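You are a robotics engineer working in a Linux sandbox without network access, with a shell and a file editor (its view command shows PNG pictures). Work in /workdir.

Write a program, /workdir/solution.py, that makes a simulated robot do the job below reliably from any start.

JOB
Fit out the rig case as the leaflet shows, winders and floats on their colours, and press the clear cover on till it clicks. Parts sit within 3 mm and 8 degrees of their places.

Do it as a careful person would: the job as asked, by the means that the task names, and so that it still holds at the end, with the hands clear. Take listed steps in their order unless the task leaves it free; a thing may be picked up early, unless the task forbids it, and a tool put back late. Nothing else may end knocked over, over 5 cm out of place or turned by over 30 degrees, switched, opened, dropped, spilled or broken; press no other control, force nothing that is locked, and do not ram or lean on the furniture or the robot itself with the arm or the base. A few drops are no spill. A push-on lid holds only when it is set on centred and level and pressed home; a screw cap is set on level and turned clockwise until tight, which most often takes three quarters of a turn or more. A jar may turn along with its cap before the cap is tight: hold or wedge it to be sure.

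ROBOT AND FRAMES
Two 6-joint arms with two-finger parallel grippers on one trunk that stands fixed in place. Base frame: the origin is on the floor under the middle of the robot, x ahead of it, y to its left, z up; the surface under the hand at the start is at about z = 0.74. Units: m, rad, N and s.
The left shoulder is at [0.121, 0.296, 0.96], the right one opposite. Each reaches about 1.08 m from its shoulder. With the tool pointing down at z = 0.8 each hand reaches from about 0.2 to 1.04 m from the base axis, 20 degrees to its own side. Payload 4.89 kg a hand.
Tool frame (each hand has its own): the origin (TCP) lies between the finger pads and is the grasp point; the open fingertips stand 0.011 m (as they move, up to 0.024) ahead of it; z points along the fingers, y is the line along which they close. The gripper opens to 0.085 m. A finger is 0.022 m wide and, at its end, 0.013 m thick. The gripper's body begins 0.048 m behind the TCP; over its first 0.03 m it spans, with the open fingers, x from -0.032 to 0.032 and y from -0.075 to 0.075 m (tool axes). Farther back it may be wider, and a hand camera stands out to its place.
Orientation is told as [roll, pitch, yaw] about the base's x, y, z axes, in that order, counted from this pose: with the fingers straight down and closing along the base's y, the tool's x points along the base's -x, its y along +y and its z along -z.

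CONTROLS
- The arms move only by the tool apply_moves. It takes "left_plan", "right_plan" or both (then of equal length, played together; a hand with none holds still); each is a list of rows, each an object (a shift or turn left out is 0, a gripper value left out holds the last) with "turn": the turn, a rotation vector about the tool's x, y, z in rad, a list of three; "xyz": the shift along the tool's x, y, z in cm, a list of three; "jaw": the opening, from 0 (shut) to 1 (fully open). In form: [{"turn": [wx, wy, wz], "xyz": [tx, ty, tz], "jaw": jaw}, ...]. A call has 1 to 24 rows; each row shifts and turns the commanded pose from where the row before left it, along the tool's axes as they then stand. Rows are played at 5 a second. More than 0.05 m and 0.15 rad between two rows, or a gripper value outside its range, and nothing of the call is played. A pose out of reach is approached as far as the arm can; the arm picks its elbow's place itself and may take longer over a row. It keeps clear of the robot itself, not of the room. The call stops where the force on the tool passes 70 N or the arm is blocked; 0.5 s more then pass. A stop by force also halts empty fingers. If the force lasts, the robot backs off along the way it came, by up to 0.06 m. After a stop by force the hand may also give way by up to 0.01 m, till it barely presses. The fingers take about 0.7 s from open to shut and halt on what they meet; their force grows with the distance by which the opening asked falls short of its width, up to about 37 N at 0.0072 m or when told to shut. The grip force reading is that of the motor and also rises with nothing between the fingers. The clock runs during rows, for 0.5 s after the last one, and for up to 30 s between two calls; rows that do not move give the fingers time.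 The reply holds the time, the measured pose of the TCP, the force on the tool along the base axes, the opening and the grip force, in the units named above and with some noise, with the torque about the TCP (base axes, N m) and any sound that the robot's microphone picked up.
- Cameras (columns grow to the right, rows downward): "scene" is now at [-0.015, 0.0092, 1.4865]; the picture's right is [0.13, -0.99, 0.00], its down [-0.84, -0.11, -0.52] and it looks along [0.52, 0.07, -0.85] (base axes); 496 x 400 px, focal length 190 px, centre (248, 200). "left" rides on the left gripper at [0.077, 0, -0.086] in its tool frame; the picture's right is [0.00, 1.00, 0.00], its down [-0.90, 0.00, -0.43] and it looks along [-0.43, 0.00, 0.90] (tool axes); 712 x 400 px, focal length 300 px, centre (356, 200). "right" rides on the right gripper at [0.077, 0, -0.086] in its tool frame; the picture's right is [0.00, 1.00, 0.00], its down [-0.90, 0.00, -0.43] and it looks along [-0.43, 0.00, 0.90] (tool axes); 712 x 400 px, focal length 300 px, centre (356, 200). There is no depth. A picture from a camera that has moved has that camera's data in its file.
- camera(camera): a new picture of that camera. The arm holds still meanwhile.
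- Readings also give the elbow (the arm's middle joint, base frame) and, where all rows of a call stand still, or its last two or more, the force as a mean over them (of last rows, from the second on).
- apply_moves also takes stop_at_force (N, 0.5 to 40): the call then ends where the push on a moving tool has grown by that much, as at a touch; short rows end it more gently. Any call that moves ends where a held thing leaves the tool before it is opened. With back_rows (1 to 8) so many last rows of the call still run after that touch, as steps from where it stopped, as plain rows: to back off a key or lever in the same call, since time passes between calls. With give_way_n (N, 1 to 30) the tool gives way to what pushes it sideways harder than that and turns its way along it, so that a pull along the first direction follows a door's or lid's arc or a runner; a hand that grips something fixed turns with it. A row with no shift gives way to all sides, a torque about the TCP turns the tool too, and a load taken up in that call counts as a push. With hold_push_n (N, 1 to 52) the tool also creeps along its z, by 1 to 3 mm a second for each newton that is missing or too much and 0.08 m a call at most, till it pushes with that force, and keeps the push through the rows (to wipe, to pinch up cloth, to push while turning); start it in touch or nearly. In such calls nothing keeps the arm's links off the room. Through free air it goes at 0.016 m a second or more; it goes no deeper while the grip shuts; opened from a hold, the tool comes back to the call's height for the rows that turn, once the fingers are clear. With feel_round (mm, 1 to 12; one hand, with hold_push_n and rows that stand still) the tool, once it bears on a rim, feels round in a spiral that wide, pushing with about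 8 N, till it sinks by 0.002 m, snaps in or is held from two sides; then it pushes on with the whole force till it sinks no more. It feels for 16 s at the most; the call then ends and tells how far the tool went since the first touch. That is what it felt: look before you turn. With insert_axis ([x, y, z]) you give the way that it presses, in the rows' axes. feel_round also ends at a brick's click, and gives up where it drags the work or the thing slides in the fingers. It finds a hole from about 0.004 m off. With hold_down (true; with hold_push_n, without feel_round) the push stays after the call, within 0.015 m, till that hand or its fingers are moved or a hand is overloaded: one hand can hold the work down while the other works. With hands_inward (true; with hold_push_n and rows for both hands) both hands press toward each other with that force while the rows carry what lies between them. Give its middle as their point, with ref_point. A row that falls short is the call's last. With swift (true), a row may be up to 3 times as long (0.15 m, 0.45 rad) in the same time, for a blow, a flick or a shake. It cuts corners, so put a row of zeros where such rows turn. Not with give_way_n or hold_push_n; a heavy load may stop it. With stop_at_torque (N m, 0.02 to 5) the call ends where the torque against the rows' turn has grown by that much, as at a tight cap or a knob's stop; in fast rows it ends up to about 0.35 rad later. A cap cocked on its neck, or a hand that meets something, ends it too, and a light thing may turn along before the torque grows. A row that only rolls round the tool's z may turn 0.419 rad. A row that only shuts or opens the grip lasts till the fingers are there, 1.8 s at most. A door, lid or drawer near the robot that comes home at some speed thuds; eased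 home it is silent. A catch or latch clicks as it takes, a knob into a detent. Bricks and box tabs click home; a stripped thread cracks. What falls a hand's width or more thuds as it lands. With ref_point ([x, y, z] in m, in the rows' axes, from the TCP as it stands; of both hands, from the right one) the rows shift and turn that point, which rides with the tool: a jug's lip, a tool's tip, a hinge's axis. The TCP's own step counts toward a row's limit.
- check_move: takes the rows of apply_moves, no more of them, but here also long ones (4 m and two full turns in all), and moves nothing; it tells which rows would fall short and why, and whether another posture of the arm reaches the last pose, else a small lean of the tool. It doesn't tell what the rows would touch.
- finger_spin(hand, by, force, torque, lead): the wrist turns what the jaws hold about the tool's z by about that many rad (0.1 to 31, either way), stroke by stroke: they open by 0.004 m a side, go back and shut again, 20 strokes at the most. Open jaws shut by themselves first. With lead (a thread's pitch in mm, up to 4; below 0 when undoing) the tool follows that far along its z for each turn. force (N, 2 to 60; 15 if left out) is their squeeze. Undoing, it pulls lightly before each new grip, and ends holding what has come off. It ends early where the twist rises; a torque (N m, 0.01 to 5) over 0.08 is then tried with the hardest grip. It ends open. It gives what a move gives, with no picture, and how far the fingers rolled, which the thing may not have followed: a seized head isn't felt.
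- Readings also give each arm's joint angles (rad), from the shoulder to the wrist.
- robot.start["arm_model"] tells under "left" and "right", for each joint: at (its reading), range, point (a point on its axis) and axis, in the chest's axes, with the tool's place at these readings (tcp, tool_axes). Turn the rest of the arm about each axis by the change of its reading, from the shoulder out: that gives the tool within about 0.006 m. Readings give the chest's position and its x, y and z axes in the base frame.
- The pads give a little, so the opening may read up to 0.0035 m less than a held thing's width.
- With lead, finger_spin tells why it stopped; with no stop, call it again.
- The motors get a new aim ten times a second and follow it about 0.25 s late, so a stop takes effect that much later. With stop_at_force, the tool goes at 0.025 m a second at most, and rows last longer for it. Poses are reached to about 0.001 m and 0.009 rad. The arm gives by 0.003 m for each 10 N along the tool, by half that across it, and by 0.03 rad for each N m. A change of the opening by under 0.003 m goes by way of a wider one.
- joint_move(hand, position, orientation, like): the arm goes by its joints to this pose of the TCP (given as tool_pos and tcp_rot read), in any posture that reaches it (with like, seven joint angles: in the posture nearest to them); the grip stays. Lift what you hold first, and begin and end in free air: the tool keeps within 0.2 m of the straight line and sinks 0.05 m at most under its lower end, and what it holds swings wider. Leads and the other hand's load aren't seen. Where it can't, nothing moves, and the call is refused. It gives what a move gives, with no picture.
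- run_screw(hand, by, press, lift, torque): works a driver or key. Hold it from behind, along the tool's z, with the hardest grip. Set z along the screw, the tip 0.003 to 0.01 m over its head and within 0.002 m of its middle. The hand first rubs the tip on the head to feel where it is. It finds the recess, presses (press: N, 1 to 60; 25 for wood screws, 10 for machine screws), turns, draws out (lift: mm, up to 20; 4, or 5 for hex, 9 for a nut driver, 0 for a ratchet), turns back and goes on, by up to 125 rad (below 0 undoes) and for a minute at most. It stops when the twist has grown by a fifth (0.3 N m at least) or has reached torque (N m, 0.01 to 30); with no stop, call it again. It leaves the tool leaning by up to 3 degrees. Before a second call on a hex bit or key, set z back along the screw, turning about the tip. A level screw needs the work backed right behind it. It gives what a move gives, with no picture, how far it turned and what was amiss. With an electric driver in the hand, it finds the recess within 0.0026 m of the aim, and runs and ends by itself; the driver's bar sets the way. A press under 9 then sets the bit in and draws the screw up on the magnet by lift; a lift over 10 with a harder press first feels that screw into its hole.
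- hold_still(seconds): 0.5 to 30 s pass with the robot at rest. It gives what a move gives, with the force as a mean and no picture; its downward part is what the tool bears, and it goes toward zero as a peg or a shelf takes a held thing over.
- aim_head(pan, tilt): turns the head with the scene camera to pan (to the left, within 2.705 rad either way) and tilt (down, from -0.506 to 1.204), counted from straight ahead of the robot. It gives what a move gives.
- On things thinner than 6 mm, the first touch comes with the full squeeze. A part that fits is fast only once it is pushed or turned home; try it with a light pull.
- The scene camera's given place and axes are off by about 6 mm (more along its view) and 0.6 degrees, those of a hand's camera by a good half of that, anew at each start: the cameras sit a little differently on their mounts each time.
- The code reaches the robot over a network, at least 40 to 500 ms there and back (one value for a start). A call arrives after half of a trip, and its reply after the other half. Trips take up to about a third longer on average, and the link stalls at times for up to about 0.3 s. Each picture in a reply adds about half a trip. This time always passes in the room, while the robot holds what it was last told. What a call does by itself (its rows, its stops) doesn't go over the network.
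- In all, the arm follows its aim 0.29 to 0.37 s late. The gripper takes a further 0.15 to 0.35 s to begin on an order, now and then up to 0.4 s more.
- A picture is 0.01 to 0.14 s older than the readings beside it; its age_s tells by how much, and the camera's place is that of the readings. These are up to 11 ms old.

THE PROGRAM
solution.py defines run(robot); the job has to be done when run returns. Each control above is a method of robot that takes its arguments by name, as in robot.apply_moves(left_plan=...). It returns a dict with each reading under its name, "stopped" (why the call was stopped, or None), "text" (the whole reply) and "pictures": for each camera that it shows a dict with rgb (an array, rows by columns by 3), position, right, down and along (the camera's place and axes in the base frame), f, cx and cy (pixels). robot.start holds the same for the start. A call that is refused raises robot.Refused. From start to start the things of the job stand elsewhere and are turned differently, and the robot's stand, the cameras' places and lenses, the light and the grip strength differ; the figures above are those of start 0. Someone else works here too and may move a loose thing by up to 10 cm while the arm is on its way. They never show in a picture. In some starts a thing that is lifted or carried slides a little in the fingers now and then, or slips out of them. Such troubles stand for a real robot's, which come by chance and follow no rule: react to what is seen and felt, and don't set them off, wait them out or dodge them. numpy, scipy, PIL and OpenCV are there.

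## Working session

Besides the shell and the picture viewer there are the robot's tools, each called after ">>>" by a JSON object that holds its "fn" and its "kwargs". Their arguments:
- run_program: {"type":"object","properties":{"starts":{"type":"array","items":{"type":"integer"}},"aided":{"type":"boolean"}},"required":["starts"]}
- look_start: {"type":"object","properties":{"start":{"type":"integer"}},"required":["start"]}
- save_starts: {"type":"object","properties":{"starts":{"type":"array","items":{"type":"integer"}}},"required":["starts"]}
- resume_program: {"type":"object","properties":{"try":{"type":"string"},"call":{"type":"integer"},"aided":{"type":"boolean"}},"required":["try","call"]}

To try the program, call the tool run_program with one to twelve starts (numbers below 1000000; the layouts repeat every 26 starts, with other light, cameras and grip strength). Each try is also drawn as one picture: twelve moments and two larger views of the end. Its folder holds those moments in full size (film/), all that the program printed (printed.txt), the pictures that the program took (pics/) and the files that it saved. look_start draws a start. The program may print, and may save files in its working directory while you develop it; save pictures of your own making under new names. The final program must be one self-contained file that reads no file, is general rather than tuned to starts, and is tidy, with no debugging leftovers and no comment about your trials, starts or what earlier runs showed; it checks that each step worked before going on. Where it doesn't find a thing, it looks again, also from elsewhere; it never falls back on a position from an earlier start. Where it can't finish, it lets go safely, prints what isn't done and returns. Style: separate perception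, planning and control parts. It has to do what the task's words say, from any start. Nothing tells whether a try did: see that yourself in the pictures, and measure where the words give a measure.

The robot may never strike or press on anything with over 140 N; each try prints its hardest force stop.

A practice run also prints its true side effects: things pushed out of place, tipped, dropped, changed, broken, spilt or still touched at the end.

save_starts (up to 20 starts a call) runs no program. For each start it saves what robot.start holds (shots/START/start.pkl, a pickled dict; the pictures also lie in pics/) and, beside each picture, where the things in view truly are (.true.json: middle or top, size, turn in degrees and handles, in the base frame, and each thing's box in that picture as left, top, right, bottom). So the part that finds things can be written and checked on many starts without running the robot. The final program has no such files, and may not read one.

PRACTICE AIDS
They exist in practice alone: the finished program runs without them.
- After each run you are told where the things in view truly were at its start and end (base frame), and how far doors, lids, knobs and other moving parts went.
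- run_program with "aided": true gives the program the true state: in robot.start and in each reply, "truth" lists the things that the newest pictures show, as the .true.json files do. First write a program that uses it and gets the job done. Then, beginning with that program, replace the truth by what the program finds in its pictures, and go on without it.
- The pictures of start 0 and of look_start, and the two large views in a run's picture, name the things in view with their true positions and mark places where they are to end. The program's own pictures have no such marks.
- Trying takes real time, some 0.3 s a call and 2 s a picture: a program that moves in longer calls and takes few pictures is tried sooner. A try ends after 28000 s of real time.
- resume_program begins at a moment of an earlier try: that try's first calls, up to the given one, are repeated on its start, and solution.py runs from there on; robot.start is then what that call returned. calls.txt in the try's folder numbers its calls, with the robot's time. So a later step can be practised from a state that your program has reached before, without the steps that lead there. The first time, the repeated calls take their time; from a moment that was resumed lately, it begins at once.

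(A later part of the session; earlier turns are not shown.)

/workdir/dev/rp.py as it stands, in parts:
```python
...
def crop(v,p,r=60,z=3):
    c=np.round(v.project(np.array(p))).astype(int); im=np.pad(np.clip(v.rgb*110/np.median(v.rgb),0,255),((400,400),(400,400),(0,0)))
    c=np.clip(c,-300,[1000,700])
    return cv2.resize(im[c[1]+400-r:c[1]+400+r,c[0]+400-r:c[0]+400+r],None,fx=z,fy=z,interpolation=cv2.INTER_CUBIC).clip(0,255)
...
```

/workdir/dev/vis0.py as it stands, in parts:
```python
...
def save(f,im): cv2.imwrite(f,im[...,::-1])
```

```bash
cd /workdir && cat src/e2_grasps.py
```

```text
# ---------------------------------------------------------------- planning: grips and transfers

PAD = 11 * MM
STEEPEST = np.radians(58)
CHANGE_OF_HANDS = 2.0
STROKE = 0.02
MEETING_PLACES = [(x, y, TABLE + 0.16) for x in (0.42, 0.5) for y in (0.0, -0.12, 0.12)]


class Grip:
    """A way to hold a thing: the tool's pose in the thing's frame, and the width between the pads.

    Made from the middle of the fingertips, the way the fingers point and the line they close on.
    With feel, the fingertips go up to that much deeper, down to what the thing lies on or stands between.
    The fingers open by no more than the gap (mm) on each side. In a rough grip they may brush the thing first."""

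    def __init__(self, tips, along, closing, width, cost=0.0, feel=0.0, gap=np.inf, rough=False):
        along = unit(along)
        self.tool = Pose(np.subtract(tips, fingertip_lead(width) * along),
                         np.column_stack([np.cross(closing, along), closing, along]))
        self.width, self.cost, self.feel, self.gap, self.rough = width, cost, feel, gap, rough


def slanted_grips(shape):
    """Grips across a round thing that also serve where its axis is level."""
    radius, half = shape.size[0] / 2, shape.size[2] / 2
    for degrees, cost in ((45, 2.0), (38, 2.5), (52, 2.5), (33, 3.0), (57, 3.0),
                          (90, 3.0), (75, 3.5), (105, 3.5), (120, 4.0)):
        sine, cosine = np.sin(np.radians(degrees)), np.cos(np.radians(degrees))
        for low, extra in ((2 * MM, 0.0), (4.5 * MM, 2.0)):
            across = min(radius - low - PAD * abs(cosine), max(PAD * cosine, 6 * MM))
            height = -2 * MM if shape.kind == "float" else low - half + PAD * sine
            if degrees >= 75:
                height = {"float": 4 * MM, "sinker": -5 * MM}.get(shape.kind, 0.0) - 6 * MM * cosine
            for side in (1, -1):
                yield Grip([across, 0, height], [sine, 0, -cosine], [0, side, 0], 2 * radius, cost + extra)


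@functools.cache
def rough_grips(shape):
    """Further grips across or along a round thing, good enough to lay it elsewhere. A float is held askew too."""
    length = shape.size[2]
    widest = {"float": [5 * MM], "sinker": [4 * MM - length / 2, length / 2 - 16 * MM]}.get(shape.kind, [0.0])
    grips = []
    for depth, aside, side in itertools.product((8, 5, 2.5), (0, 4, -4, 8, -8), (1, -1)):
        cost = 3 + 12 / depth + abs(aside) / 3
        grips.append(Grip([depth * MM, aside * MM, 0], [1, 0, 0], side * UP, length, cost + 1.5, rough=True))
        skews = (0, 0.35, -0.35, 0.6, -0.6) if shape.kind == "float" and aside == 0 else (0,)
        for skew, slant, height in itertools.product(skews, np.radians(np.arange(30, 181, 15)), widest):
            axes = turn([skew, 0, 0]) @ turn([0, -slant, 0])
            width = np.ptp(shape.pieces[0][0] @ axes[:, 1]) if skew else shape.size[0]
            grips.append(Grip(height * UP + axes @ [aside * MM, 0, -depth * MM], -axes[:, 2], side * axes[:, 1],
                              width, cost + 8 * abs(skew), rough=True))
    return sorted(grips, key=lambda grip: grip.cost)


def top_grips(name):
    """Grips from above on a standing thing; on a round one they may lean a little."""
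    shape = SHAPES[name]
    top, width = shape.size[2] / 2, 15.7 * MM if name == "cover" else shape.size[1]
    heights = {"divider": [top - 18 * MM, top - 12 * MM], "cover": [top - 14 * MM], "tub": [4 * MM, 7 * MM],
               "sinker": top - np.array([23, 20]) * MM, "float": [-3 * MM, 0]}[shape.kind]
    shifts = {"long divider": (0, 20, -20, 40, -40, 70, -70), "short divider": (0, 10, -10, 18, -18)}.get(name, (0,))
    leans = (0, 0.15, -0.15) if name == "cover" else (0, 0.2, -0.2, 0.4, -0.4)
    for (rank, height), shift, lean in itertools.product(enumerate(heights), shifts, leans):
        yield Grip([(shift + 8 * lean) * MM, 0, height + 2 * MM * abs(lean)], [np.sin(lean), 0, -np.cos(lean)],
                   [0, 1, 0], width, 1.5 * rank + abs(shift) / 15 + 2 * abs(lean))
    if shape.kind == "sinker":
        yield Grip([0, 0, top - 16.8 * MM], -UP, [0, 1, 0], width, 3.0, feel=1.5 * MM, gap=2.5)


def edge_grips(shape, pose):
    """Grips on the edges of a divider that lies at this pose: from straight above, or square to its face."""
    length, thickness, height = shape.size / MM
    sections = [(block(0, thickness, -height / 2, height / 2, shift), pose.R[:, 0], abs(shift) / 50)
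                for shift in (0, 12, -12, 24, -24, 50, -50, 75, -75, 100, -100) if abs(shift) < length / 2]
    if shape.size[0] < FULL_OPENING:
        sections += [(block(length, thickness, shift - 8, shift + 8), pose.axis, abs(shift) / 10) for shift in (0, 12, -12)]
    for (corners, edge, cost), side, clear in itertools.product(sections, (1, -1), (1.2, 2.7)):
        points, edge = pose.outward(corners), unit(edge * [1, 1, 0])
        level = np.cross(UP, edge)
        sloping = unit(np.cross(pose.R[:, 1] * np.sign(pose.R[2, 1]), edge))
        closings = [level, sloping] if angle_between(level, sloping) > 0.03 else [level]
        for closing, lean in itertools.product(closings, (0, 0.25, -0.25, 0.45, -0.45, 0.7, -0.7)):
            up, middle = np.cross(edge, closing), points.mean(0)
            tips = middle + (((points - middle) @ up).min() + clear * MM) * up
            tips += PAD * np.sign(lean) * (np.cos(lean) * edge + np.sin(lean) * up)
            along = np.sin(lean) * edge - np.cos(lean) * up
            yield Grip(pose.inward(tips), along @ pose.R, side * closing @ pose.R, np.ptp(points @ closing),
                       cost + clear + 10 * abs(lean), feel=6 * MM)


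@functools.cache
def grips_of(name):
    shape = SHAPES[name]
    grips = list(slanted_grips(shape)) if shape.round else []
    if shape.kind == "winder":
        grips += [Grip([-height * MM, 0, 0], [1, 0, 0], UP, shape.size[2], cost)
                  for height, cost in ((5, 0), (10, 1.5), (14, 3))]
    else:
        grips += top_grips(name)
    return sorted(grips, key=lambda grip: grip.cost)


def likenesses(shape):
    """The turns that leave a thing looking the same."""
    count = 24 if shape.round else 2
    turns = list(yawed(np.arange(count) * 2 * np.pi / count))
    if shape.kind in ("winder", "divider"):
        turns += [axes @ turn([np.pi, 0, 0]) for axes in turns]
    return [Pose(R=axes) for axes in turns]


def plumbed(shape, pose):
    """The same pose of a round thing, with its x pointing as far down as it can."""
    if not shape.round or abs(pose.axis[2]) > 0.995:
        return pose
    across = unit(np.cross(UP, pose.axis))
    return Pose(pose.p, np.column_stack([np.cross(across, pose.axis), across, pose.axis]))


def swept_width(shape, thing, tool, width):
    """How wide a round thing is to slanted fingers that come straight down past it."""
    points, up = tool.inward(thing.outward(shape.points)), tool.R[2]
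    depths = fingertip_lead(width) - points[:, 2]
    passing = points + np.outer(depths / up[2], up)
    return 2 * np.abs(passing[(depths > 0) & (np.abs(passing[:, 0]) < PAD + 3 * MM), 1]).max(initial=0)


def hands_clear(tool, width, other, other_width):
    """Whether two hands at these poses, opened round things of these widths, stay clear of each other."""
    points = other.inward(tool.outward(hand_surface(round(width / MM) + 18)))[:, None]
    boxes = np.vstack([finger_boxes(other_width + 18 * MM), HAND_BODY])
    return not ((points > boxes[:, 0] - 3 * MM) & (points < boxes[:, 1] + 3 * MM)).all(2).any()


def meeting_axes(giving, taking, side):
    """How to turn a thing so that two tools' axes, given in its frame, lean alike, the second from this side."""
    down, across = unit(giving + taking), unit(giving - taking)
    return np.column_stack([-UP, [0, side, 0], [side, 0, 0]]) @ np.array([down, across, np.cross(down, across)])


class Stance:
    """Where the tool stands to take or leave a thing, and how far the fingers open there."""

    def __init__(self, thing, tool, opening, joints, cost):
        self.thing, self.tool, self.opening, self.joints, self.cost = thing, tool, opening, joints, cost


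class Transfer:
    """One hand's way of taking a thing and leaving it elsewhere, or else back at home.

    Where it is left to the other hand, that hand's transfer follows."""

    def __init__(self, hand, grip, take, leave, home=None, follows=None):
        self.hand, self.grip, self.take, self.leave = hand, grip, take, leave
        self.home, self.follows = home or take, follows
        self.cost = grip.cost + take.cost + leave.cost + 0.1 * abs(take.joints[5] - leave.joints[5])


class Planner:
    """Plans how the hands can move one thing among all the others."""

    TAKE_GAPS, LEAVE_GAPS = (9, 6, 4, 2.5), (4, 2.5, 1.5)

    def __init__(self, arms, scene, name, without=()):
        self.arms, self.scene, self.name, self.shape = arms, scene, name, SHAPES[name]
        self.terrain = Terrain(obstacles(scene, [name, *without]))
        self.refused = []

    def doubt(self, hand, tool):
        """The cost of being like poses that haven't served: the more alike, the higher."""
        cost = 0.0
        for other in (other for name, other in self.refused if name == hand):
            apart, lean = np.linalg.norm(other.p - tool.p), angle_between(other.axis, tool.axis)
            if apart < 0.02 and lean < 0.15:
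                cost += np.inf if angle_between(other.R[:, 0], tool.R[:, 0]) < 0.4 else 2.0
            elif apart < 0.05 and lean < 0.5:
                cost += 0.5
        return cost

    def stances(self, hand, grip, poses, gaps):
        """The free and reachable stances for this grip with the thing like any of these poses, best first."""
        things = [plumbed(self.shape, pose) @ likeness for pose in poses for likeness in likenesses(self.shape)]
        return self.stances_at(hand, grip, things, gaps)

    def stances_at(self, hand, grip, things, gaps):
        arm, terrain, width = self.arms[hand], self.terrain, round(grip.width / MM)
        pairs = [(thing, thing @ grip.tool) for thing in things]
        pairs = [(thing, tool) for thing, tool in pairs if -tool.axis[2] > np.cos(STEEPEST)
                 and abs(tool.R[2, 1]) < 0.8 and terrain.room(tool.outward(hand_surface(width)))]
        if not pairs:
            return []
        joints, room = arm.inverse([tool for _, tool in pairs] + [tool.shifted(0.09 * UP) for _, tool in pairs])
        joints, slack = joints[:len(pairs)], np.minimum(*np.split(room, 2))
        found = []
        for (thing, tool), q, free, clear in zip(pairs, joints, slack, terrain.clears_wrist(arm.forward(joints)[2])):
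            if free < 0.04 or not clear:
                continue
            swept = swept_width(self.shape, thing, tool, grip.width) if self.shape.round and not grip.rough else 0
            rooms = [(terrain.room(tool.outward(hand_surface(round(width + 2 * gap)))), gap)
                     for gap in gaps if (swept / MM - width) / 2 - 1 < gap <= grip.gap]
            cost, gap = min(((4 / margin + 6 / gap, gap) for margin, gap in rooms if margin), default=(np.inf, 0))
            cost += 3 * angle_between(tool.axis, -UP) + 10 * max(0, 0.3 - free) + 0.15 * abs(q[5]) + self.doubt(hand, tool)
            if np.isfinite(cost):
                found.append(Stance(thing, tool, min(grip.width + 2 * gap * MM, FULL_OPENING), q, cost))
        return sorted(found, key=lambda stance: stance.cost)

    def transfer(self, start, goals, grips=None):
        """The best way to bring the thing from one pose to any of the goals, or None."""
        best, least = None, np.inf
        for grip in grips or grips_of(self.name):
            for rank, hand in enumerate(self.arms):
                if grip.cost + CHANGE_OF_HANDS * rank + 3.5 > least:
                    break
                takes = self.stances(hand, grip, [start], self.TAKE_GAPS)
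                leaves = self.stances(hand, grip, goals, self.LEAVE_GAPS) if takes else []
                for take, leave in itertools.product(takes[:8], leaves[:8]):
                    transfer = Transfer(hand, grip, take, leave)
                    if transfer.cost + CHANGE_OF_HANDS * rank < least:
                        best, least = transfer, transfer.cost + CHANGE_OF_HANDS * rank
        return best

    def grips_at(self, pose):
        lies = self.shape.kind == "divider" and abs(pose.R[2, 1]) > 0.7
        return grips_of(self.name) + (list(edge_grips(self.shape, pose)) if lies else [])

    def handover(self, start, seat):
        """A way for one hand to take a divider and pass it to the other, which brings it to the seat; or None."""
        def options(pose, gaps):
            return [(grip.cost + stance.cost, hand, grip, stance) for hand in self.arms for grip in self.grips_at(pose)
                    for stance in self.stances(hand, grip, [pose], gaps)[:1]]

        pairs = itertools.product(options(start, self.TAKE_GAPS), options(seat, self.LEAVE_GAPS))
        for (_, giver, first, take), (_, taker, second, leave) in sorted(pairs, key=lambda pair: pair[0][0] + pair[1][0]):
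            for likeness in likenesses(self.shape) if giver != taker else []:
                taking = likeness @ second.tool
                if not (0.7 < angle_between(first.tool.axis, taking.axis) < 1.7
                        and hands_clear(first.tool, first.width, taking, second.width)):
                    continue
                axes = meeting_axes(first.tool.axis, taking.axis, np.sign(self.arms[taker].foot[1]))
                meetings = [Pose(place, axes) for place in MEETING_PLACES
                            if self.terrain.room(Pose(place, axes).outward(self.shape.points))]
                for give in self.stances_at(giver, first, meetings, (6,)):
                    for receive in self.stances_at(taker, second, [give.thing @ likeness], (9,)):
                        homes = self.stances(taker, second, [self.scene.board @ Pose(HOLDERS[self.name])], self.LEAVE_GAPS)
                        return Transfer(giver, first, take, give,
                                        follows=Transfer(taker, second, receive, leave, (homes + [leave])[0]))
        return None

    def free_spots(self, near):
        """Points on the flat of the board or table with room all round, the handiest first."""
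        scene = self.scene
        grid = floor_grid(*WORK_AREA, 0, 0.01).reshape(-1, 3)
        grid = grid[scene.inland(grid) > 0.03]
        grid = grid[[not scene.in_case(point) for point in grid]]
        grid[:, 2] = self.terrain.level(self.terrain.heights, grid)
        radii = np.arange(3, 60, 3) * MM
        rings = self.terrain.level(self.terrain.heights, grid[:, None, None] + np.multiply.outer(radii, circle(72)))
        steps = rings - grid[:, None, None, 2]
        blocked = (steps > MM).any(2) | ((steps < -MM).any(2) & (radii < self.shape.size[0] / 2 + 8 * MM))
        room = np.where(blocked.any(1), radii[blocked.argmax(1)], radii[-1])
        cost = np.linalg.norm((grid - near)[:, :2], axis=1) - 8 * room
        usable = (grid[:, 2] < BOARD_TOP + MM) & (room > self.shape.size[0] / 2 + 10 * MM)
        spots = []
        for spot in grid[usable][np.argsort(cost[usable])]:
            if all(np.linalg.norm(spot - other) > 0.05 for other in spots):
                spots.append(spot)
        return spots

    def standing_at(self, spot):
        axes = upright(self.shape)
        yaws = np.arange(8) * np.pi / 8 if self.shape.kind == "winder" else [0.0]
        return [Pose(spot + self.shape.depth(axes) * UP, yawed(yaw) @ axes) for yaw in yaws]

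    def lying_at(self, spot):
        """Poses on this spot in which the thing lies so that it can be stood up there."""
        attitudes = [np.eye(3)] if self.shape.kind == "winder" else lying(6, 2 * np.pi)
        poses = [Pose(spot + self.shape.depth(axes) * UP, axes) for axes in attitudes]
        return [pose for pose in poses if self.transfer(pose, self.standing_at(spot))]

    def free_grips(self, start, grips):
        """Those of the grips by which a hand can take the thing from this pose."""
        return (grip for grip in grips if any(self.stances(hand, grip, [start], self.TAKE_GAPS) for hand in self.arms))

    def can_take(self, start):
        rough = rough_grips(self.shape) if self.shape.round else []
        return any(self.free_grips(start, self.grips_at(start) + rough))

    def stopover(self, start, seat, shunned=None):
        """A way to stand the thing, or else to lay it, on a free spot on the way to its seat; or None."""
        spots = [spot for spot in self.free_spots((start.p + seat.p) / 2)[:12]
                 if (shunned is None or np.linalg.norm(spot - shunned) > 0.1)
                 and self.transfer(self.standing_at(spot)[0], [seat])]
        for grips in (grips_of(self.name), rough_grips(self.shape)):
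            grips = list(itertools.islice(self.free_grips(start, grips), 40))
            for poses_at in (self.standing_at, self.lying_at) if grips else ():
                ways = filter(None, (self.transfer(start, poses_at(spot), grips) for spot in spots))
                ways = itertools.islice(ways, 3 + len(self.refused) // 2)
                found = [(way.cost + 0.5 * rank, way) for rank, way in enumerate(ways)]
                if found:
                    return min(found, key=lambda pair: pair[0])[1]
        return None

    def refuge(self, transfer):
        """Where to leave the thing if its transfer fails. A round one may roll, so that is well within the table."""
        spots = self.free_spots((self.scene.board.p + self.scene.case.p) / 2)[:6] if self.shape.round else []
        stances = (stance for spot in spots if np.linalg.norm(spot - transfer.leave.thing.p) > 0.05
                   for stance in self.stances(transfer.hand, transfer.grip, self.standing_at(spot), self.LEAVE_GAPS))
        return next(stances, transfer.home)

    def drag(self, start):
        """A way to roll or slide a lying thing off what hems it in, under the shut fingertips; or None."""
        terrain, points = self.terrain, start.outward(self.shape.points)
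        low, high = points[:, 2].min(), points[:, 2].max()
        if high - low > self.shape.size.min() + 9 * MM:
            return None
        gaps, ways = terrain.gaps(low + 4 * MM), []
        for way in circle(16):
            room = [min(terrain.cells(gaps, points + share * STROKE * way).min(), 25) for share in (0, 0.5, 1, 1.5)]
            ahead = start.p + STROKE * way[None]
            if (min(room[1:3]) > room[0] - 1 and np.mean(room[1:]) > room[0] + 2 and self.scene.inland(ahead)[0] > -0.032
                    and terrain.level(terrain.heights, ahead)[0] > low - 4 * MM):
                ways.append((-np.mean(room[1:]), way))
        top, grip = points[points[:, 2] > high - 0.7 * MM].mean(0), Grip(np.zeros(3), -UP, [0, 1, 0], 0.0, rough=True)
        for (_, way), behind, hand in itertools.product(sorted(ways, key=lambda pair: pair[0]), (4 * MM, 0, -4 * MM), self.arms):
            things = [Pose(top - behind * way, axes) for axes in yawed(np.arange(12) * np.pi / 6)]
            for take in self.stances_at(hand, grip, things, (0.4,)):
                for leave in self.stances_at(hand, grip, [take.thing.shifted(STROKE * way)], (0.4,)):
                    return Transfer(hand, grip, take, leave)
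        return None
```

```bash
cd /workdir && python3 - <<'EOF'
from PIL import Image
im=Image.open('v/a.png'); print(im.size)
h=im.size[1]//240
rows=[0,2,4,6,h-3,h-1]
out=Image.new('RGB',(1200,240*4))
for k,r in enumerate([0,3,h-4,h-2]): out.paste(im.crop((0,240*r,1200,240*r+240)),(0,240*k))
out.save('v/b.png')
EOF
python3 dev/t_drops.py
```

```text
(1200, 4800)
85 135
021_start110 yellow winder  (-862, 17) [538. 546.   8.] moved 294 hand 223 FAILED
021_start114 orange float  (-264, -51) [384.   8.  13.] moved 97 hand 7 FAILED
021_start114 white float IN (-83, -48) [ 370. -172.   13.] moved 275 hand 7 FAILED
021_start118 short divider  (-408, 51) [264. 114. 770.] moved 1 hand 10 FAILED
021_start118 short divider  (-410, 5) [219. 107. 749.] moved 45 hand 12 FAILED
021_start120 orange float  (-508, 105) [412. 361. 776.] moved 3 hand 1 FAILED
021_start120 orange float  (-428, 14) [318. 285. 762.] moved 120 hand 93 FAILED
021_start122 orange float  (-396, 133) [623. 114. 762.] moved 16 hand 3 FAILED
021_start122 white float  (-137, 5) [ 489. -142.  753.] moved 71 hand 2 FAILED
021_start129 red winder IN (-102, 33) [ 392. -318.  772.] moved 423 hand 396 
021_start129 medium sinker  (412, -350) [741. 220. 760.] moved 10 hand 0 FAILED
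021_start129 medium sinker IN (-42, -59) [ 479. -252.  754.] moved 540 hand 505 FAILED
021_start129 white float IN (91, -37) [ 448. -120.  772.] moved 507 hand 502 
032_start359 small sinker  (-413, -39) [274. 213. 754.] moved 9 hand 0 FAILED
032_start359 small sinker  (-662, -452) [-162.  419.    7.] moved 483 hand 1 FAILED
033_start330 white float IN (-102, -56) [ 427. -175.  767.] moved 70 hand 149 FAILED
[44 17  4 12  4  4]
```

View /workdir/v/b.png

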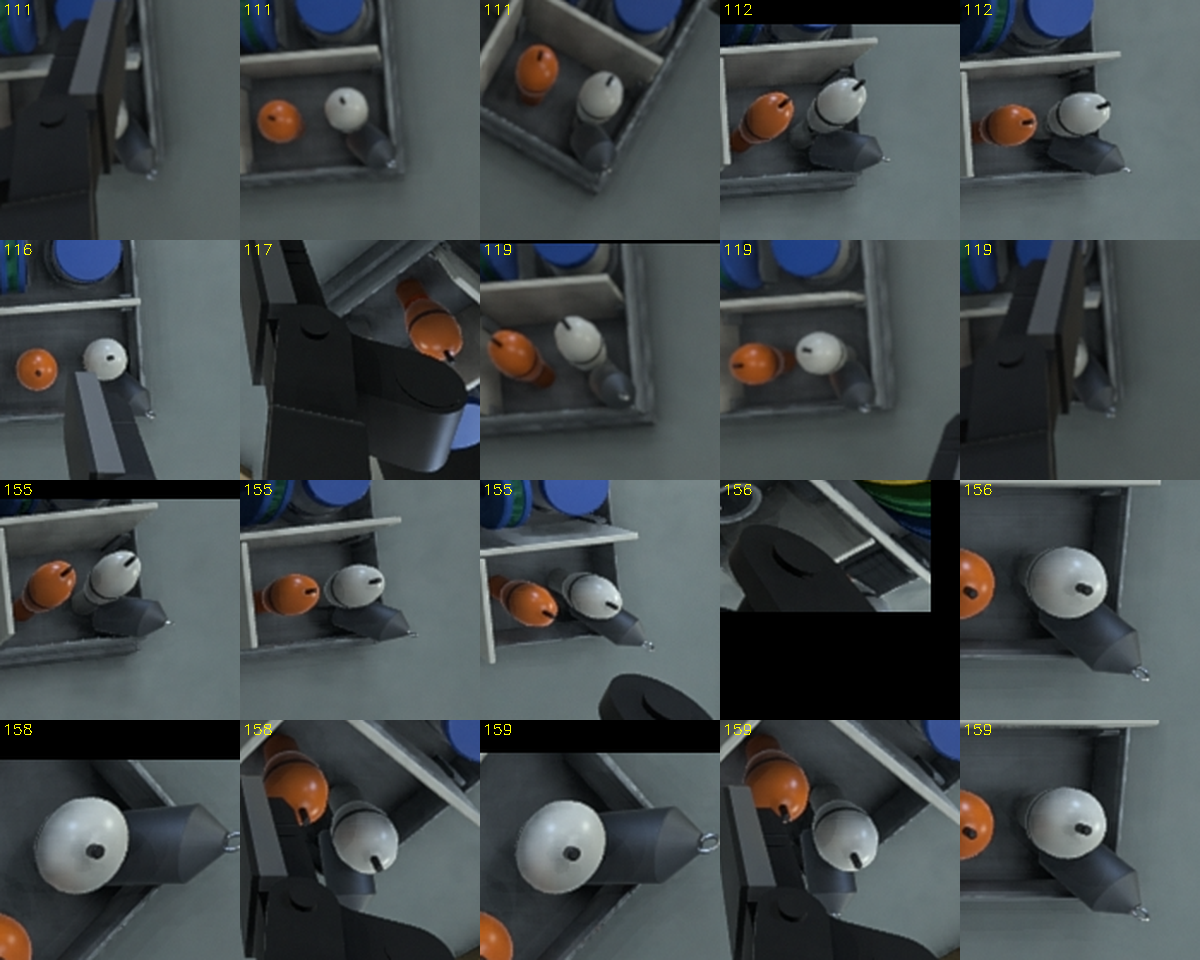

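```bash
cd /workdir && cat src/c3_things.py src/c4_scene.py
```

```text
# ---------------------------------------------------------------- perception: the other things

def outline(view, shape, pose, spacing):
    """For each piece the points along its visible outline, with their normals in the picture."""
    loops = []
    for own, paints in shape.pieces:
        points = pose.outward(own)
        pixels = view.project(points)
        order = cv2.convexHull(pixels.astype(np.float32), returnPoints=False)[:, 0]
        loop = np.r_[order, order[0]]
        sides = np.diff(pixels[loop], axis=0)
        marks = np.r_[0, np.cumsum(np.linalg.norm(sides, axis=1))]
        at = np.linspace(0, marks[-1], int(np.clip(marks[-1] / spacing, 8, 250)), endpoint=False) + 0.01
        side = (np.searchsorted(marks, at) - 1).clip(0, len(order) - 1)
        samples = np.stack([np.interp(at, marks, points[loop, k]) for k in range(3)], 1)
        distance = np.linalg.norm(points.mean(0) - view.pose.p)
        loops.append((distance, samples, side, pixels[order], unit(sides[:, ::-1] * [1, -1]), paints))
    for distance, samples, side, _, normals, paints in loops:
        shown = np.ones(len(samples), bool)
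        if shape.kind == "winder":
            shown &= np.abs(pose.inward(samples)[:, 2]) > 3.5 * MM
        for other, _, _, corners, facing, _ in loops:
            if other < distance:
                shown &= (view.project(samples) @ facing.T - (corners * facing).sum(1)).max(1) > 1
        yield samples[shown], normals[side[shown]], paints


def match_outline(view, clear, shape, pose, reach, floor):
    """Where the picture has the thing's outline: points, slopes, misses and how sure each is."""
    scale = view.focal / max(np.linalg.norm(pose.p - view.pose.p), 0.05)
    reach = max(2.0, reach * scale)
    offsets = np.arange(-np.ceil(reach) - 2, np.ceil(reach) + 2.01, 0.5)
    for points, normals, paints in outline(view, shape, pose, 2):
        pixels = view.project(points)
        sighted = (view.sample(clear, pixels) > 0.99) & (points[:, 2] > floor)
        if sighted.sum() < 2:
            continue
        points, normals = points[sighted], normals[sighted]
        lines = pixels[sighted, None] + offsets[:, None] * normals[:, None]
        colour, paint = view.sample(view.rgb, lines), view.sample(view.paint(*paints), lines)
        colour = cv2.blur(colour, (1, 3))
        inner, outer = colour[:, 3:-5], colour[:, 5:-3]
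        contrast = np.linalg.norm(outer - inner, axis=2) / ((outer + inner).max(2) / 2 + 15)
        merit = (0.1 + 0.9 * paint[:, :-8]) * (1 - 0.7 * paint[:, 8:]) * view.sample(clear, lines)[:, 4:-4]
        misses, index, strength = best_offsets(contrast, offsets[4:-4], reach, merit)
        yield points, view.slopes(points, normals), misses, merit[index] * np.minimum(strength / 0.09, 1)


# How firmly a fit is tied to its guess: along, then about, the three axes.
LOOSE = np.array([1e3, 1e3, 1e3, 3.0, 3.0, 3.0])
RESTING = np.array([1e3, 1e3, 1e12, 1e9, 1e9, 3.0])
LEVEL = np.array([1e3, 1e3, 1e3, 1e9, 1e9, 3.0])
FAR, NEAR = (7, 5, 3, 2, 1.2), (2.5, 1.5, 1.2, 1.2)
LENGTHWISE = (7, 4, 22, 14) + FAR


def fit_shape(sights, shape, guess, stiffness, reaches, axes=np.eye(3), floor=0.0):
    """How well (0 to 1) the thing's outline meets the views near the guess, and at which pose.

    Sights are views with their masks. Reaches (mm) tell how far edges are sought in each round."""
    pose, score = guess, 0.0
    for reach in reaches:
        matches = [match for view, clear in sights
                   for match in match_outline(view, clear, shape, pose, reach * MM, floor)]
        if not matches:
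            return 0.0, guess
        points, slopes, misses, sure = (np.concatenate(column) for column in zip(*matches))
        rows = np.hstack([slopes @ axes, np.cross(points - pose.p, slopes) @ axes])
        strain = np.r_[(pose.p - guess.p) @ axes, turn_vector(pose.R @ guess.R.T) @ axes]
        weight = np.sqrt(sure)
        step = robust_step(rows * weight[:, None], misses * weight, 0.4 * reach, stiffness, strain)
        pose = pose.nudged(np.r_[axes @ step[:3], axes @ step[3:]])
        score = np.sum(sure / (1 + (misses - rows @ step) ** 4)) / max(len(sure), 30)
    return score, pose


EDGE_WEIGHT, PAINT_WEIGHT, GLINT_WEIGHT = 0.6, 0.4, 0.15


def eye_of(shape, pose):
    """Where a sinker at this pose has its bright wire eye, as a row of one point."""
    return pose.outward([[0, 0, shape.size[2] / 2 - 2.5 * MM]])


def shows_eye(view, shape, pose):
    return view.at(view.glints * view.clear, eye_of(shape, pose))[0] > 0.75


def shows_eye_over_cup(view, shape, seat):
    """Whether a seated sinker's eye shows, brighter than the rim of its cup, which may glint too."""
    smooth = cv2.GaussianBlur(view.brightness, (0, 0), 0.7)
    eye = eye_of(shape, seat) + np.vstack([radius * MM * circle(8) for radius in (0, 1, 2)])
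    rim = seat.outward((shape.size[0] / 2 + 3 * MM) * circle(24) + (SEAT_DEPTH["sinker"] - shape.size[2] / 2) * UP)
    return shows_eye(view, shape, seat) and view.at(smooth, eye).max() > np.percentile(view.at(smooth, rim), 75) + 0.03


def probes(view, shape, pose):
    """Pixels, layers of evidence and weights whose sum tells whether the thing is at this pose."""
    scale = view.focal / np.linalg.norm(pose.p - view.pose.p)
    loops = list(outline(view, shape, pose, max(2, 0.12 * shape.reach * scale)))
    points, normals = (np.vstack([loop[k] for loop in loops]) for k in (0, 1))
    pixels, (x, y), painted = view.project(points), normals.T, len(loops[0][0])
    band = normals[:painted] * max(1.5, 1.8 * MM * scale)
    found = [(pixels, layer, EDGE_WEIGHT * part / max(len(x), 1)) for layer, part in enumerate((x * x - y * y, 2 * x * y))]
    found += [(pixels[:painted] + reach * band, 2, PAINT_WEIGHT * share / max(painted, 1))
              for reach, share in ((-1, 0.5), (-2, 0.5), (1, -0.8))]
    if shape.kind == "sinker":
        found.append((view.project(eye_of(shape, pose)), 3, GLINT_WEIGHT))
    return (np.vstack([places for places, _, _ in found]),
            *(np.concatenate([np.broadcast_to(probe[k], len(probe[0])) for probe in found]) for k in (1, 2)))


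def sweep(sights, shape, guesses, shifts):
    """For each guess the shift that fits the views best: a list of scores and poses."""
    middle = np.mean([guess.p for guess in guesses], 0) + shifts.mean(0)
    gain, count = np.zeros((2, len(guesses), len(shifts)), np.float32)
    for view, clear in sights:
        centre = view.project(middle)
        moved = [view.project(guess.p + shifts) - centre for guess in guesses]
        marks = [probes(view, shape, Pose(middle, guess.R)) for guess in guesses]
        size = int(max(np.abs(mark[0] - centre).max(initial=1) for mark in marks)) + 2
        span = int(np.abs(moved).max()) + 2
        if size + span > 400:
            continue
        window = floor_grid([-size - span] * 2, [size + span + 1] * 2, 0, 1)[..., :2] + centre
        shown = view.sample(clear, window)
        layers = np.stack([view.sample(layer, window) * shown
                           for layer in (*view.edges, view.paint(*shape.pieces[0][1]), view.glints)])
        cuts = np.lib.stride_tricks.sliding_window_view(layers, (2 * span + 1,) * 2, (1, 2))
        shown = cv2.blur(shown, (size, size))
        for k, (pixels, layer, weights) in enumerate(marks):
            columns, rows = np.round(pixels - centre).astype(int).T + size
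            response = np.einsum("k,kij->ij", weights.astype(np.float32), cuts[layer, rows, columns])
            gain[k] += view.sample(response, moved[k] + span)
            count[k] += view.sample(shown, moved[k] + span + size)
    scores = gain / np.maximum(count, 0.7 * len(sights))
    return [(row.max(), guess.shifted(shifts[row.argmax()])) for guess, row in zip(guesses, scores)]


def shift_grid(span, lifts=(0.0,)):
    return np.vstack([floor_grid([-span] * 2, [span + MM / 2] * 2, lift, 1.25 * MM).reshape(-1, 3) for lift in lifts])


def rate(sights, shape, fit):
    """A fit's score with the paint inside the outline, and a sinker's eye, counted in."""
    score, pose = fit
    return (0.5 * score + 0.5 * sweep(sights, shape, [pose], np.zeros((1, 3)))[0][0]) * (1 if len(sights) > 1 else 0.8), pose


def presence(views, paints, grid):
    """Share of the views in which each point of the grid shows these paints."""
    seen = sum(view.at(view.clear, grid) for view in views)
    painted = sum(view.at(view.paint(*paints) * view.clear, grid) for view in views)
    return painted / np.maximum(seen, min(len(views), 1.5))


def patches(views, paints, low, high, height, radius):
    """Middles of the likeliest patches of these paints and of about this radius."""
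    step = 2 * MM
    grid = floor_grid(np.subtract(low, 0.04), np.add(high, 0.04), height, step)
    share = presence(views, paints, grid) ** 2
    size = radius / step
    stand_out = cv2.GaussianBlur(share, (0, 0), 0.6 * size) - cv2.GaussianBlur(share, (0, 0), 2 * size)
    peaks = stand_out == cv2.dilate(stand_out, np.ones((2 * int(size) + 3,) * 2, np.uint8))
    peaks &= (stand_out > 0.06) & (grid[..., :2] > low).all(2) & (grid[..., :2] < high).all(2)
    return grid[peaks][np.argsort(-stand_out[peaks])[:60]]


def spot_oblongs(views, paints, low, high, height, size, border, step):
    """Level poses, well apart, at which an oblong of these paints stands out from its border."""
    half = int(np.hypot(*size) / 2 / step + border / step) + 1
    grid = floor_grid(np.subtract(low, half * step), np.add(high, half * step), height, step)
    share = presence(views, paints, grid)
    cells = floor_grid([-half] * 2, [half + 1] * 2, 0, 1) * step
    best = turned = 0.0
    for yaw in np.radians(np.arange(-90, 90, 2)):
        beyond = (np.abs(cells @ yawed(yaw))[..., :2] - np.divide(size, 2)).max(2)
        inside, round_it = beyond < step / 2, (beyond > step) & (beyond < step + border)
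        template = (inside / inside.sum() - round_it / round_it.sum()).astype(np.float32)
        scores = cv2.matchTemplate(share, template, cv2.TM_CCORR)
        best, turned = np.maximum(best, scores), np.where(scores > best, yaw, turned)
    poses = []
    while best.max() > 0.25 and len(poses) < 3:
        row, column = np.unravel_index(best.argmax(), best.shape)
        poses.append(level_pose(*grid[row + half, column + half], turned[row, column]))
        cv2.circle(best, (int(column), int(row)), int(0.6 * size[0] / step), 0, -1)
    return poses


# ---------------------------------------------------------------- perception: the scene

WORK_AREA = np.array([[0.14, -0.6], [0.95, 0.6]])

# The scores at which a thing counts as found in a survey, as seen in its seat, and as fitted beyond doubt.
FOUND = {"winder": 0.55, "tub": 0.53, "float": 0.41, "sinker": 0.43, "divider": 0.4, "cover": 0.35}
SEEN = {"winder": 0.4, "tub": 0.35, "float": 0.3, "divider": 0.3, "cover": 0.4}
GOOD = {"winder": 0.7, "tub": 0.65, "float": 0.6, "sinker": 0.55}


def attitudes(shape, tilts, spacing):
    """Axes of a round thing, tilted by each of these degrees and to all sides, about this far (rad) apart."""
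    found = []
    for tilt in np.radians([tilt for tilt in tilts if tilt <= 90 or shape.kind != "winder"]):
        span = np.pi if shape.kind == "winder" and tilt > 1.5 else 2 * np.pi
        found += lying(max(1, round(span * np.sin(tilt) / spacing)), span, tilt)
    return found


def lying(count, span, tilt=np.pi / 2):
    return [yawed(yaw) @ turn([0, tilt, 0]) for yaw in np.arange(count) * span / count]


def alike(pose, other, distance):
    return np.linalg.norm(pose.p - other.p) < distance and angle_between(pose.axis, other.axis) < np.radians(8)


def find_board(views):
    """The board that has the long divider in its holder."""
    sights = [(view, view.clear) for view in views]
    fits = []
    for rough in spot_oblongs(views, ("wood",), *WORK_AREA, BOARD_TOP, BOARD.size[:2], 0.03, 0.005):
        _, pose = fit_shape(sights, BOARD, Pose([*rough.p[:2], TABLE], rough.R), RESTING, (12,) + FAR)
        for board in (pose, pose @ Pose(R=yawed(np.pi))):
            held = [sweep(sights, SHAPES[name], [board @ Pose(place)], shift_grid(0.01))[0][0]
                    for name, place in HOLDERS.items()]
            fits.append((np.mean(held), board))
    score, board = best_of(fits)
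    return board if score > 0.2 else None


def find_leaflet(views, board):
    """The middle of the foot of the leaflet that leans behind the board, x running along it."""
    step = 4 * MM
    cells = floor_grid((-0.3, 0.14), (0.65, 0.55), 0, step)
    grid = board.outward(cells)
    white = sum(view.at(view.paint("white") * view.clear, grid) for view in views)
    table = sum(view.at(view.paint("table") * view.clear, grid) for view in views)
    paper = cv2.morphologyEx((white > table + 0.3).astype(np.float32), cv2.MORPH_CLOSE, np.ones((5, 5)))
    bare = (table > white + 0.3).astype(np.float32)
    half = int(LEAFLET_WIDTH / 2 / step) + 12
    own = floor_grid([-half] * 2, [half + 1] * 2, 0, 1) * step
    fits = []
    for yaw in np.radians(np.arange(-20, 21, 1)):
        x, y, _ = np.moveaxis(own @ yawed(yaw), -1, 0)
        sheet = (np.abs(x) < LEAFLET_WIDTH / 2) & (y > 0) & (y < 0.03)
        border = (np.abs(x) < LEAFLET_WIDTH / 2 + 0.03) & (np.abs(y) < 0.03) & ~sheet
        template = (sheet / sheet.sum() - border / border.sum()).astype(np.float32)
        scores = cv2.filter2D(paper - bare, -1, template, borderType=cv2.BORDER_CONSTANT)
        _, score, _, (column, row) = cv2.minMaxLoc(scores)
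        fits.append((score, board @ Pose(cells[row, column], yawed(yaw))))
    score, leaflet = best_of(fits)
    return leaflet if score > 0.5 else None


class Scene:
    """What is known of the table: the case, the board, the leaflet and the loose things."""

    def __init__(self):
        self.case = self.board = self.leaflet = None
        self.poses, self.seats, self.seated, self.felt = {}, {}, set(), set()
        self.doubted, self.missed = [], {}

    def move_case(self, case):
        """Give the case a new pose, and with it the things that sit in it."""
        self.case = case
        self.poses.update({name: case @ self.seats[name] for name in self.seated})

    def relabel(self, name, other, pose):
        """What was taken for one thing is the other; so the first may be where the other was thought to be."""
        self.poses.pop(name, None)
        if other in self.poses and np.linalg.norm(self.poses[other].p - pose.p) > 0.015:
            self.poses[name] = self.poses[other]
        self.poses[other] = pose

    def doubt(self, name):
        """The grey walls of the case can pass for a sinker: set such a sighting aside. True if it was one."""
        suspect = name in SINKERS and name in self.poses and self.in_case(self.poses[name].p)
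        if suspect:
            self.doubted.append(self.poses[name].p)
        return suspect

    def only_hidden(self, name):
        """A last look has missed the thing. True if one did so before and yet it was found at the same place."""
< truncated lines 286-287 >
...missed[name]) < 3 * MM

    def bodies(self, without=()):
        """The convex pieces of the known things."""
        return [pose.outward(points) for name, pose in self.poses.items() if name not in without
                for points, _ in SHAPES[name].pieces]

    def sights(self, views, point, without=()):
        """The nearest views that show this point, each with a mask of what doesn't hide it."""
        showing = [view for view in views if view.at(view.clear, point + 0.015 * circle(8)).mean() > 0.3]
        bodies = [body for body in self.bodies(without) if np.linalg.norm(body.mean(0) - point) < 0.15]
        sights = []
        for view in sorted(showing, key=lambda view: np.linalg.norm(view.pose.p - point))[:4]:
            eye = view.pose.p
            nearer = [body for body in bodies
                      if np.linalg.norm(body - eye, axis=1).min() < np.linalg.norm(point - eye)]
            sights.append((view, view.clear * (1 - view.covered(nearer, 1))))
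        return sights

    def off_board(self, points):
        """How far points lie outside of the board's edge, seen from above."""
        return (np.abs(self.board.inward(points))[..., :2] - BOARD.size[:2] / 2).max(-1)

    def on_brink(self, name):
        """Whether this is a winder that stands on the board's very edge, where the least jog topples it."""
        pose = self.poses.get(name)
        return bool(pose and SHAPES[name].kind == "winder" and abs(pose.axis[2]) < 0.2
                    and pose.p[2] > TABLE + 0.03 and abs(self.off_board(pose.p)) < 6.5 * MM)

    def inland(self, points):
        """How far points lie within the span of board, case, cover and leaflet, which is surely over the table."""
        known = [self.board.outward(BOARD.points), self.case.outward(CASE_BLOCK)]
        known += [self.poses["cover"].outward(COVER_BLOCK)] if "cover" in self.poses else []
        known += [self.leaflet.outward(block(LEAFLET_WIDTH / MM, 0, 0, 0))] if self.leaflet else []
        hull = cv2.convexHull(np.vstack(known)[:, :2].astype(np.float32))
        return np.array([cv2.pointPolygonTest(hull, (float(x), float(y)), True) for x, y, _ in points])

    def supports(self, point):
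        """Heights of the surfaces that a thing near this point may rest on."""
        beyond = self.off_board(point)
        return ([TABLE] * bool(beyond > -0.015 and not self.in_case(point, -0.015))
                + [TABLE + CASE_FLOOR * MM] * self.in_case(point, 0.015) + [BOARD_TOP] * bool(beyond < 0.015))

    def plausible(self, shape, pose):
        """Whether a thing at this pose neither sinks into the stand, table, board or case nor floats over them."""
        points = pose.outward(shape.points)
        beyond = self.off_board(points)
        if pose.p[0] < STAND_EDGES[1, 0] + 4 * MM or (points[:, 2] < np.where(beyond < -3 * MM, BOARD_TOP, TABLE) - 4 * MM).any():
            return False
        if self.in_case(pose.p, 0.012):
            core = np.vstack([pose.p + share * (points - pose.p) for share in (0.25, 0.5, 0.75)])
            return not (shape.round and in_walls(self.case.inward(core)))
        return self.off_board(pose.p) < 2 * MM or points[:, 2].min() < TABLE + 5 * MM

    def taken(self, point, without=()):
        """Whether this point lies within a known thing or the leaflet, or where a sighting was in doubt."""
        if any(np.linalg.norm(point - other) < 0.01 for other in self.doubted):
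            return True
        if self.leaflet is not None:
            x, y, _ = self.leaflet.inward(point)
            if abs(x) < LEAFLET_WIDTH / 2 + 0.01 and y > 0:
                return True
        return any((np.abs(pose.inward(point)) < SHAPES[name].size / 2 + MM).all()
                   for name, pose in self.poses.items() if name not in without)

    def on_table(self, views, point):
        """Whether the point is in the case or has table or board round it."""
        ring = np.array([*point[:2], TABLE]) + 0.035 * circle(24)
        return self.in_case(point) or presence(views, ("table", "wood"), ring).mean() > 0.25

    def in_case(self, point, margin=0.0):
        return bool((np.abs(self.case.inward(point)[:2]) < np.array(RIM[:2]) * MM + margin).all())

    def fit_round(self, name, sights, point, closely=False):
        """The best fit of a round part near this point: standing, lying or leaning."""
        shape = SHAPES[name]

        def swept(attitudes, heights, shifts):
            guesses = [Pose([*point[:2], height + shape.depth(axes)], axes) for axes in attitudes for height in heights]
            return [fit for fit in ranked(sweep(sights, shape, guesses, shifts)) if self.plausible(shape, fit[1])]

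        def best_fit(starts, stiffness, reaches):
            fits = [fit_shape(sights, shape, pose, stiffness, reaches) for _, pose in starts]
            return best_of(rate(sights, shape, fit) for fit in fits if self.plausible(shape, fit[1]))

        starts = swept(attitudes(shape, (0, 90), 0.4), self.supports(point), shift_grid(0.028 if closely else 0.018))[:4]
        if best_of(starts)[0] < 0.12:
            return 0.0, None
        if closely:
            point = starts[0][1].p
            starts = swept(attitudes(shape, (0, 90), 0.13), self.supports(point), shift_grid(0.012))[:4]
        resting = best_fit(starts, RESTING, NEAR)
        if resting[0] < GOOD[shape.kind] and (closely or shape.kind in ("winder", "tub")):
            tilts = range(15, 180, 15) if closely else (25, 55)
            lifts = np.arange(0, 0.05 if self.in_case(point, 0.012) else 0.02, 0.002)
            starts += swept(attitudes(shape, tilts, 0.27 if closely else 0.6), self.supports(point)[:1],
                            shift_grid(0.015, lifts))[:5]
        free = best_fit(starts, LOOSE, FAR[2:] + (1.2,))
        if free[0] <= resting[0] + {"winder": 0.0, "tub": 0.02}.get(shape.kind, 0.05):
            return resting
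        rests = shape.kind in ("sinker", "float") and resting[1] and alike(free[1], resting[1], 4.5 * MM)
        return (free[0], resting[1]) if rests else free

    def search_round(self, views, name, low, high, without):
        """Fits of a round part within the bounds."""
        shape = SHAPES[name]
        radius = {"winder": 0.016, "tub": 0.018, "float": 0.011, "sinker": 0.008}[shape.kind]
        height = TABLE + {"tub": 0.038, "float": 0.034}.get(shape.kind, 0.022)
        paints = ("dull",) if shape.kind == "sinker" else shape.pieces[0][1][:1]
        low = max(low[0], STAND_EDGES[1, 0] + 7 * MM), low[1]
        points = [point for point in patches(views, paints, low, high, height, radius)
                  if not self.in_case(point, -0.003) and not self.taken(point, without) and self.on_table(views, point)]
        sighted = [(self.sights(views, point, without), point) for point in points[:12 if radius < 0.015 else 3]]
        return [self.fit_round(name, sights, point) for sights, point in sighted if sights]

    def search_case(self, views, name):
        """Fits of a round part that has fallen into the case."""
        points = self.case.outward(floor_grid((-0.096, -0.048), (0.1, 0.05), 0.022, 0.048).reshape(-1, 3))
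        sighted = [(self.sights(views, point, [name]), point) for point in points]
        fits = [self.fit_round(name, sights, point, closely=True) for sights, point in sighted if sights]
        if name in SINKERS and self.shows_seated(name, views):
            fits.append((1.0, self.seat(name)))
        return [(score, pose, name) for score, pose in fits if pose is not None and not self.taken(pose.p, [name])]

    def search_upright(self, views, name, low, high):
        """Fits of a divider or the cover within the bounds."""
        shape = SHAPES[name]
        corners, paints = shape.pieces[0]
        fits = []
        for height in ([TABLE, TABLE + 0.02] if shape.kind == "cover" else [BOARD_TOP]):
            top = height + shape.size[2]
            for rough in spot_oblongs(views, paints[:1], low, high, top, np.ptp(corners, axis=0)[:2], 0.012, 0.002):
                guess = rough.shifted(-shape.size[2] / 2 * UP)
                score, pose = self.refit(name, views, guess, LENGTHWISE, LOOSE)
                fits += [self.refit(name, views, guess), (score - 0.08, pose)]
        return fits

    def search_fallen(self, views, name, low, high):
        """Fits of a divider that lies or leans within the bounds."""
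        shape, fits = SHAPES[name], []
        angles = np.arange(-2, 3) * 0.011 / shape.reach
        for rough in spot_oblongs(views, ("white",), low, high, TABLE + 0.02, (shape.size[0], 0.03), 0.012, 0.003):
            sights = self.sights(views, rough.p, [name])
            if not sights or self.taken(rough.p, [name]):
                continue

            def fitted(attitudes, heights, lifts, stiffness, count):
                guesses = [Pose([*rough.p[:2], height + shape.depth(axes)], axes) for axes in attitudes for height in heights]
                starts = [fit for fit in ranked(sweep(sights, shape, guesses, shift_grid(0.02, lifts)))
                          if self.plausible(shape, fit[1])]
                return best_of(fit_shape(sights, shape, pose, stiffness, LENGTHWISE) for _, pose in starts[:count])

            rolled = lambda yaw, pitch, roll: yawed(rough.yaw + yaw) @ turn([0, pitch, 0]) @ turn([roll, 0, 0])
            flat = fitted([rolled(yaw, 0, np.pi / 2) for yaw in angles], (TABLE, BOARD_TOP), (0.0,), RESTING, 3)
            leaning = itertools.starmap(rolled, itertools.product(angles[1:-1], angles, np.arange(12) * np.pi / 12))
            score, pose = fitted(leaning, (TABLE,), np.arange(0, 0.04, 0.003), LOOSE, 5)
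            fits += [flat, (score - 0.06, pose)]
        return fits

    def search(self, views, names, low, high):
        """Fits (score, pose, name) of these things within the bounds."""
        def fits_of(name):
            if SHAPES[name].round:
                return self.search_round(views, name, low, high, names)
            fits = self.search_upright(views, name, low, high)
            return fits if name == "cover" else fits + self.search_fallen(views, name, low, high)

        return [(score, pose, name) for name in names if views for score, pose in fits_of(name) if pose is not None]

    def sights_of(self, name, views, pose):
        return self.sights(views, pose.outward(SHAPES[name].pieces[0][0].mean(0)), [name])

    def refit(self, name, views, guess, reaches=FAR[1:], stiffness=None, floor=0.0):
        """The fit of a thing near its guessed pose."""
        shape, sights = SHAPES[name], self.sights_of(name, views, guess)
        if stiffness is None:
            stiffness = {"winder": LOOSE, "tub": LOOSE, "divider": LEVEL}.get(shape.kind, RESTING)
        fit = fit_shape(sights, shape, guess, stiffness, reaches, floor=floor)
        return rate(sights, shape, fit) if shape.round and sights else fit

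    def fit_closely(self, name, views, guess):
        """The best fit of a thing that close views show near this pose."""
        sights = self.sights_of(name, views, guess)
        if not sights:
            return 0.0, None
        fits = [self.refit(name, views, guess)]
        if SHAPES[name].round:
            fits.append(self.fit_round(name, sights, guess.p, closely=True))
        elif name == "cover" or fits[0][0] < 0.75 or abs(guess.axis[2]) < 0.99:
            fits += [fit[:2] for fit in self.search(views, [name], *around(guess.p, 0.03))]
        fits = [fit for fit in fits if fit[1] is not None and not self.taken(fit[1].p, [name])]
        if name in SINKERS:
            eyes = [all(shows_eye(view, SHAPES[name], pose) for view, _ in sights) for _, pose in fits]
            fits = [(score + 0.08 * eye, pose) for (score, pose), eye in zip(fits, eyes) if eye or not self.in_case(pose.p)]
            if np.linalg.norm(guess.p - self.seat(name).p) < 0.03 and self.shows_seated(name, views):
                fits.append((0.6, self.seat(name)))
        return best_of(fits)

    def seat(self, name):
        return self.case @ self.seats[name]

    def drop_point(self, name):
        """Where the fingers leave a thing: in its seat, or as little over it as they can."""
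        return self.seat(name).shifted(SHORT_FALL.get(name, 0) * UP)

    def at_seat(self, name, pose):
        """Whether a thing at this pose sits in its place. Its holder leaves it less play than is allowed here."""
        seat, shape = self.seat(name), SHAPES[name]
        offset, lean = pose.p - seat.p, angle_between(pose.axis, seat.axis)
        if shape.kind in ("winder", "divider"):
            lean = min(lean, np.pi - lean)
        return bool(np.hypot(*offset[:2]) < (4.5 if shape.round else 2.8) * MM
                    and abs(offset[2]) < 3.5 * MM and lean < np.radians(8))

    def shows_seated(self, name, views):
        """Whether the views show the thing in its place. An empty cup has a sinker's outline, but no eye."""
        if name in SINKERS:
            print("   eye", name, [bool(shows_eye_over_cup(view, SHAPES[name], self.seat(name))) for view in views])  #DBG
            return 2 * sum(shows_eye_over_cup(view, SHAPES[name], self.seat(name)) for view in views) >= len(views)
        score, pose = self.refit(name, views, self.seat(name), NEAR, RESTING, floor=TABLE + RIM[2] * MM)
        note("seated?", name, score, pose)  #DBG
        return score > SEEN[SHAPES[name].kind] and self.at_seat(name, pose)

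    def refresh(self, views, point, without):
        """Refine the poses of the loose things near a point."""
        for name, guess in self.poses.items():
            if name != without and name not in self.seated and np.linalg.norm(guess.p - point) < 0.1:
                score, pose = self.refit(name, views, guess)
                if score > 0.6:
                    self.poses[name] = pose

    def track_board(self, views):
        """Update the pose of the board, which is loose, and of the things on it."""
        bodies = self.bodies() + [self.case.outward(CASE_BLOCK)]
        sights = [(view, view.clear * (1 - view.covered(bodies, 2))) for view in views]
        score, board = fit_shape(sights, BOARD, self.board, RESTING, (14,) + FAR)
        if score > 0.6 and np.abs(board.outward(BOARD.points) - self.board.outward(BOARD.points)).max() > 3 * MM:
            print("   board moved", (board.p - self.board.p) * 1000)  #DBG
            motion = board @ self.board.inverse()
            self.poses.update({name: motion @ pose for name, pose in self.poses.items() if self.off_board(pose.p) < 0})
            self.board = board

    def assign(self, names, fits):
        """Give each of these things its best fit that no better one claims; the rest are unknown."""
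        for name in names:
            self.poses.pop(name, None)
        for score, pose, name in ranked(fits):
            if name not in self.poses and score > FOUND[SHAPES[name].kind] and not self.taken(pose.p):
                self.poses[name] = pose
```

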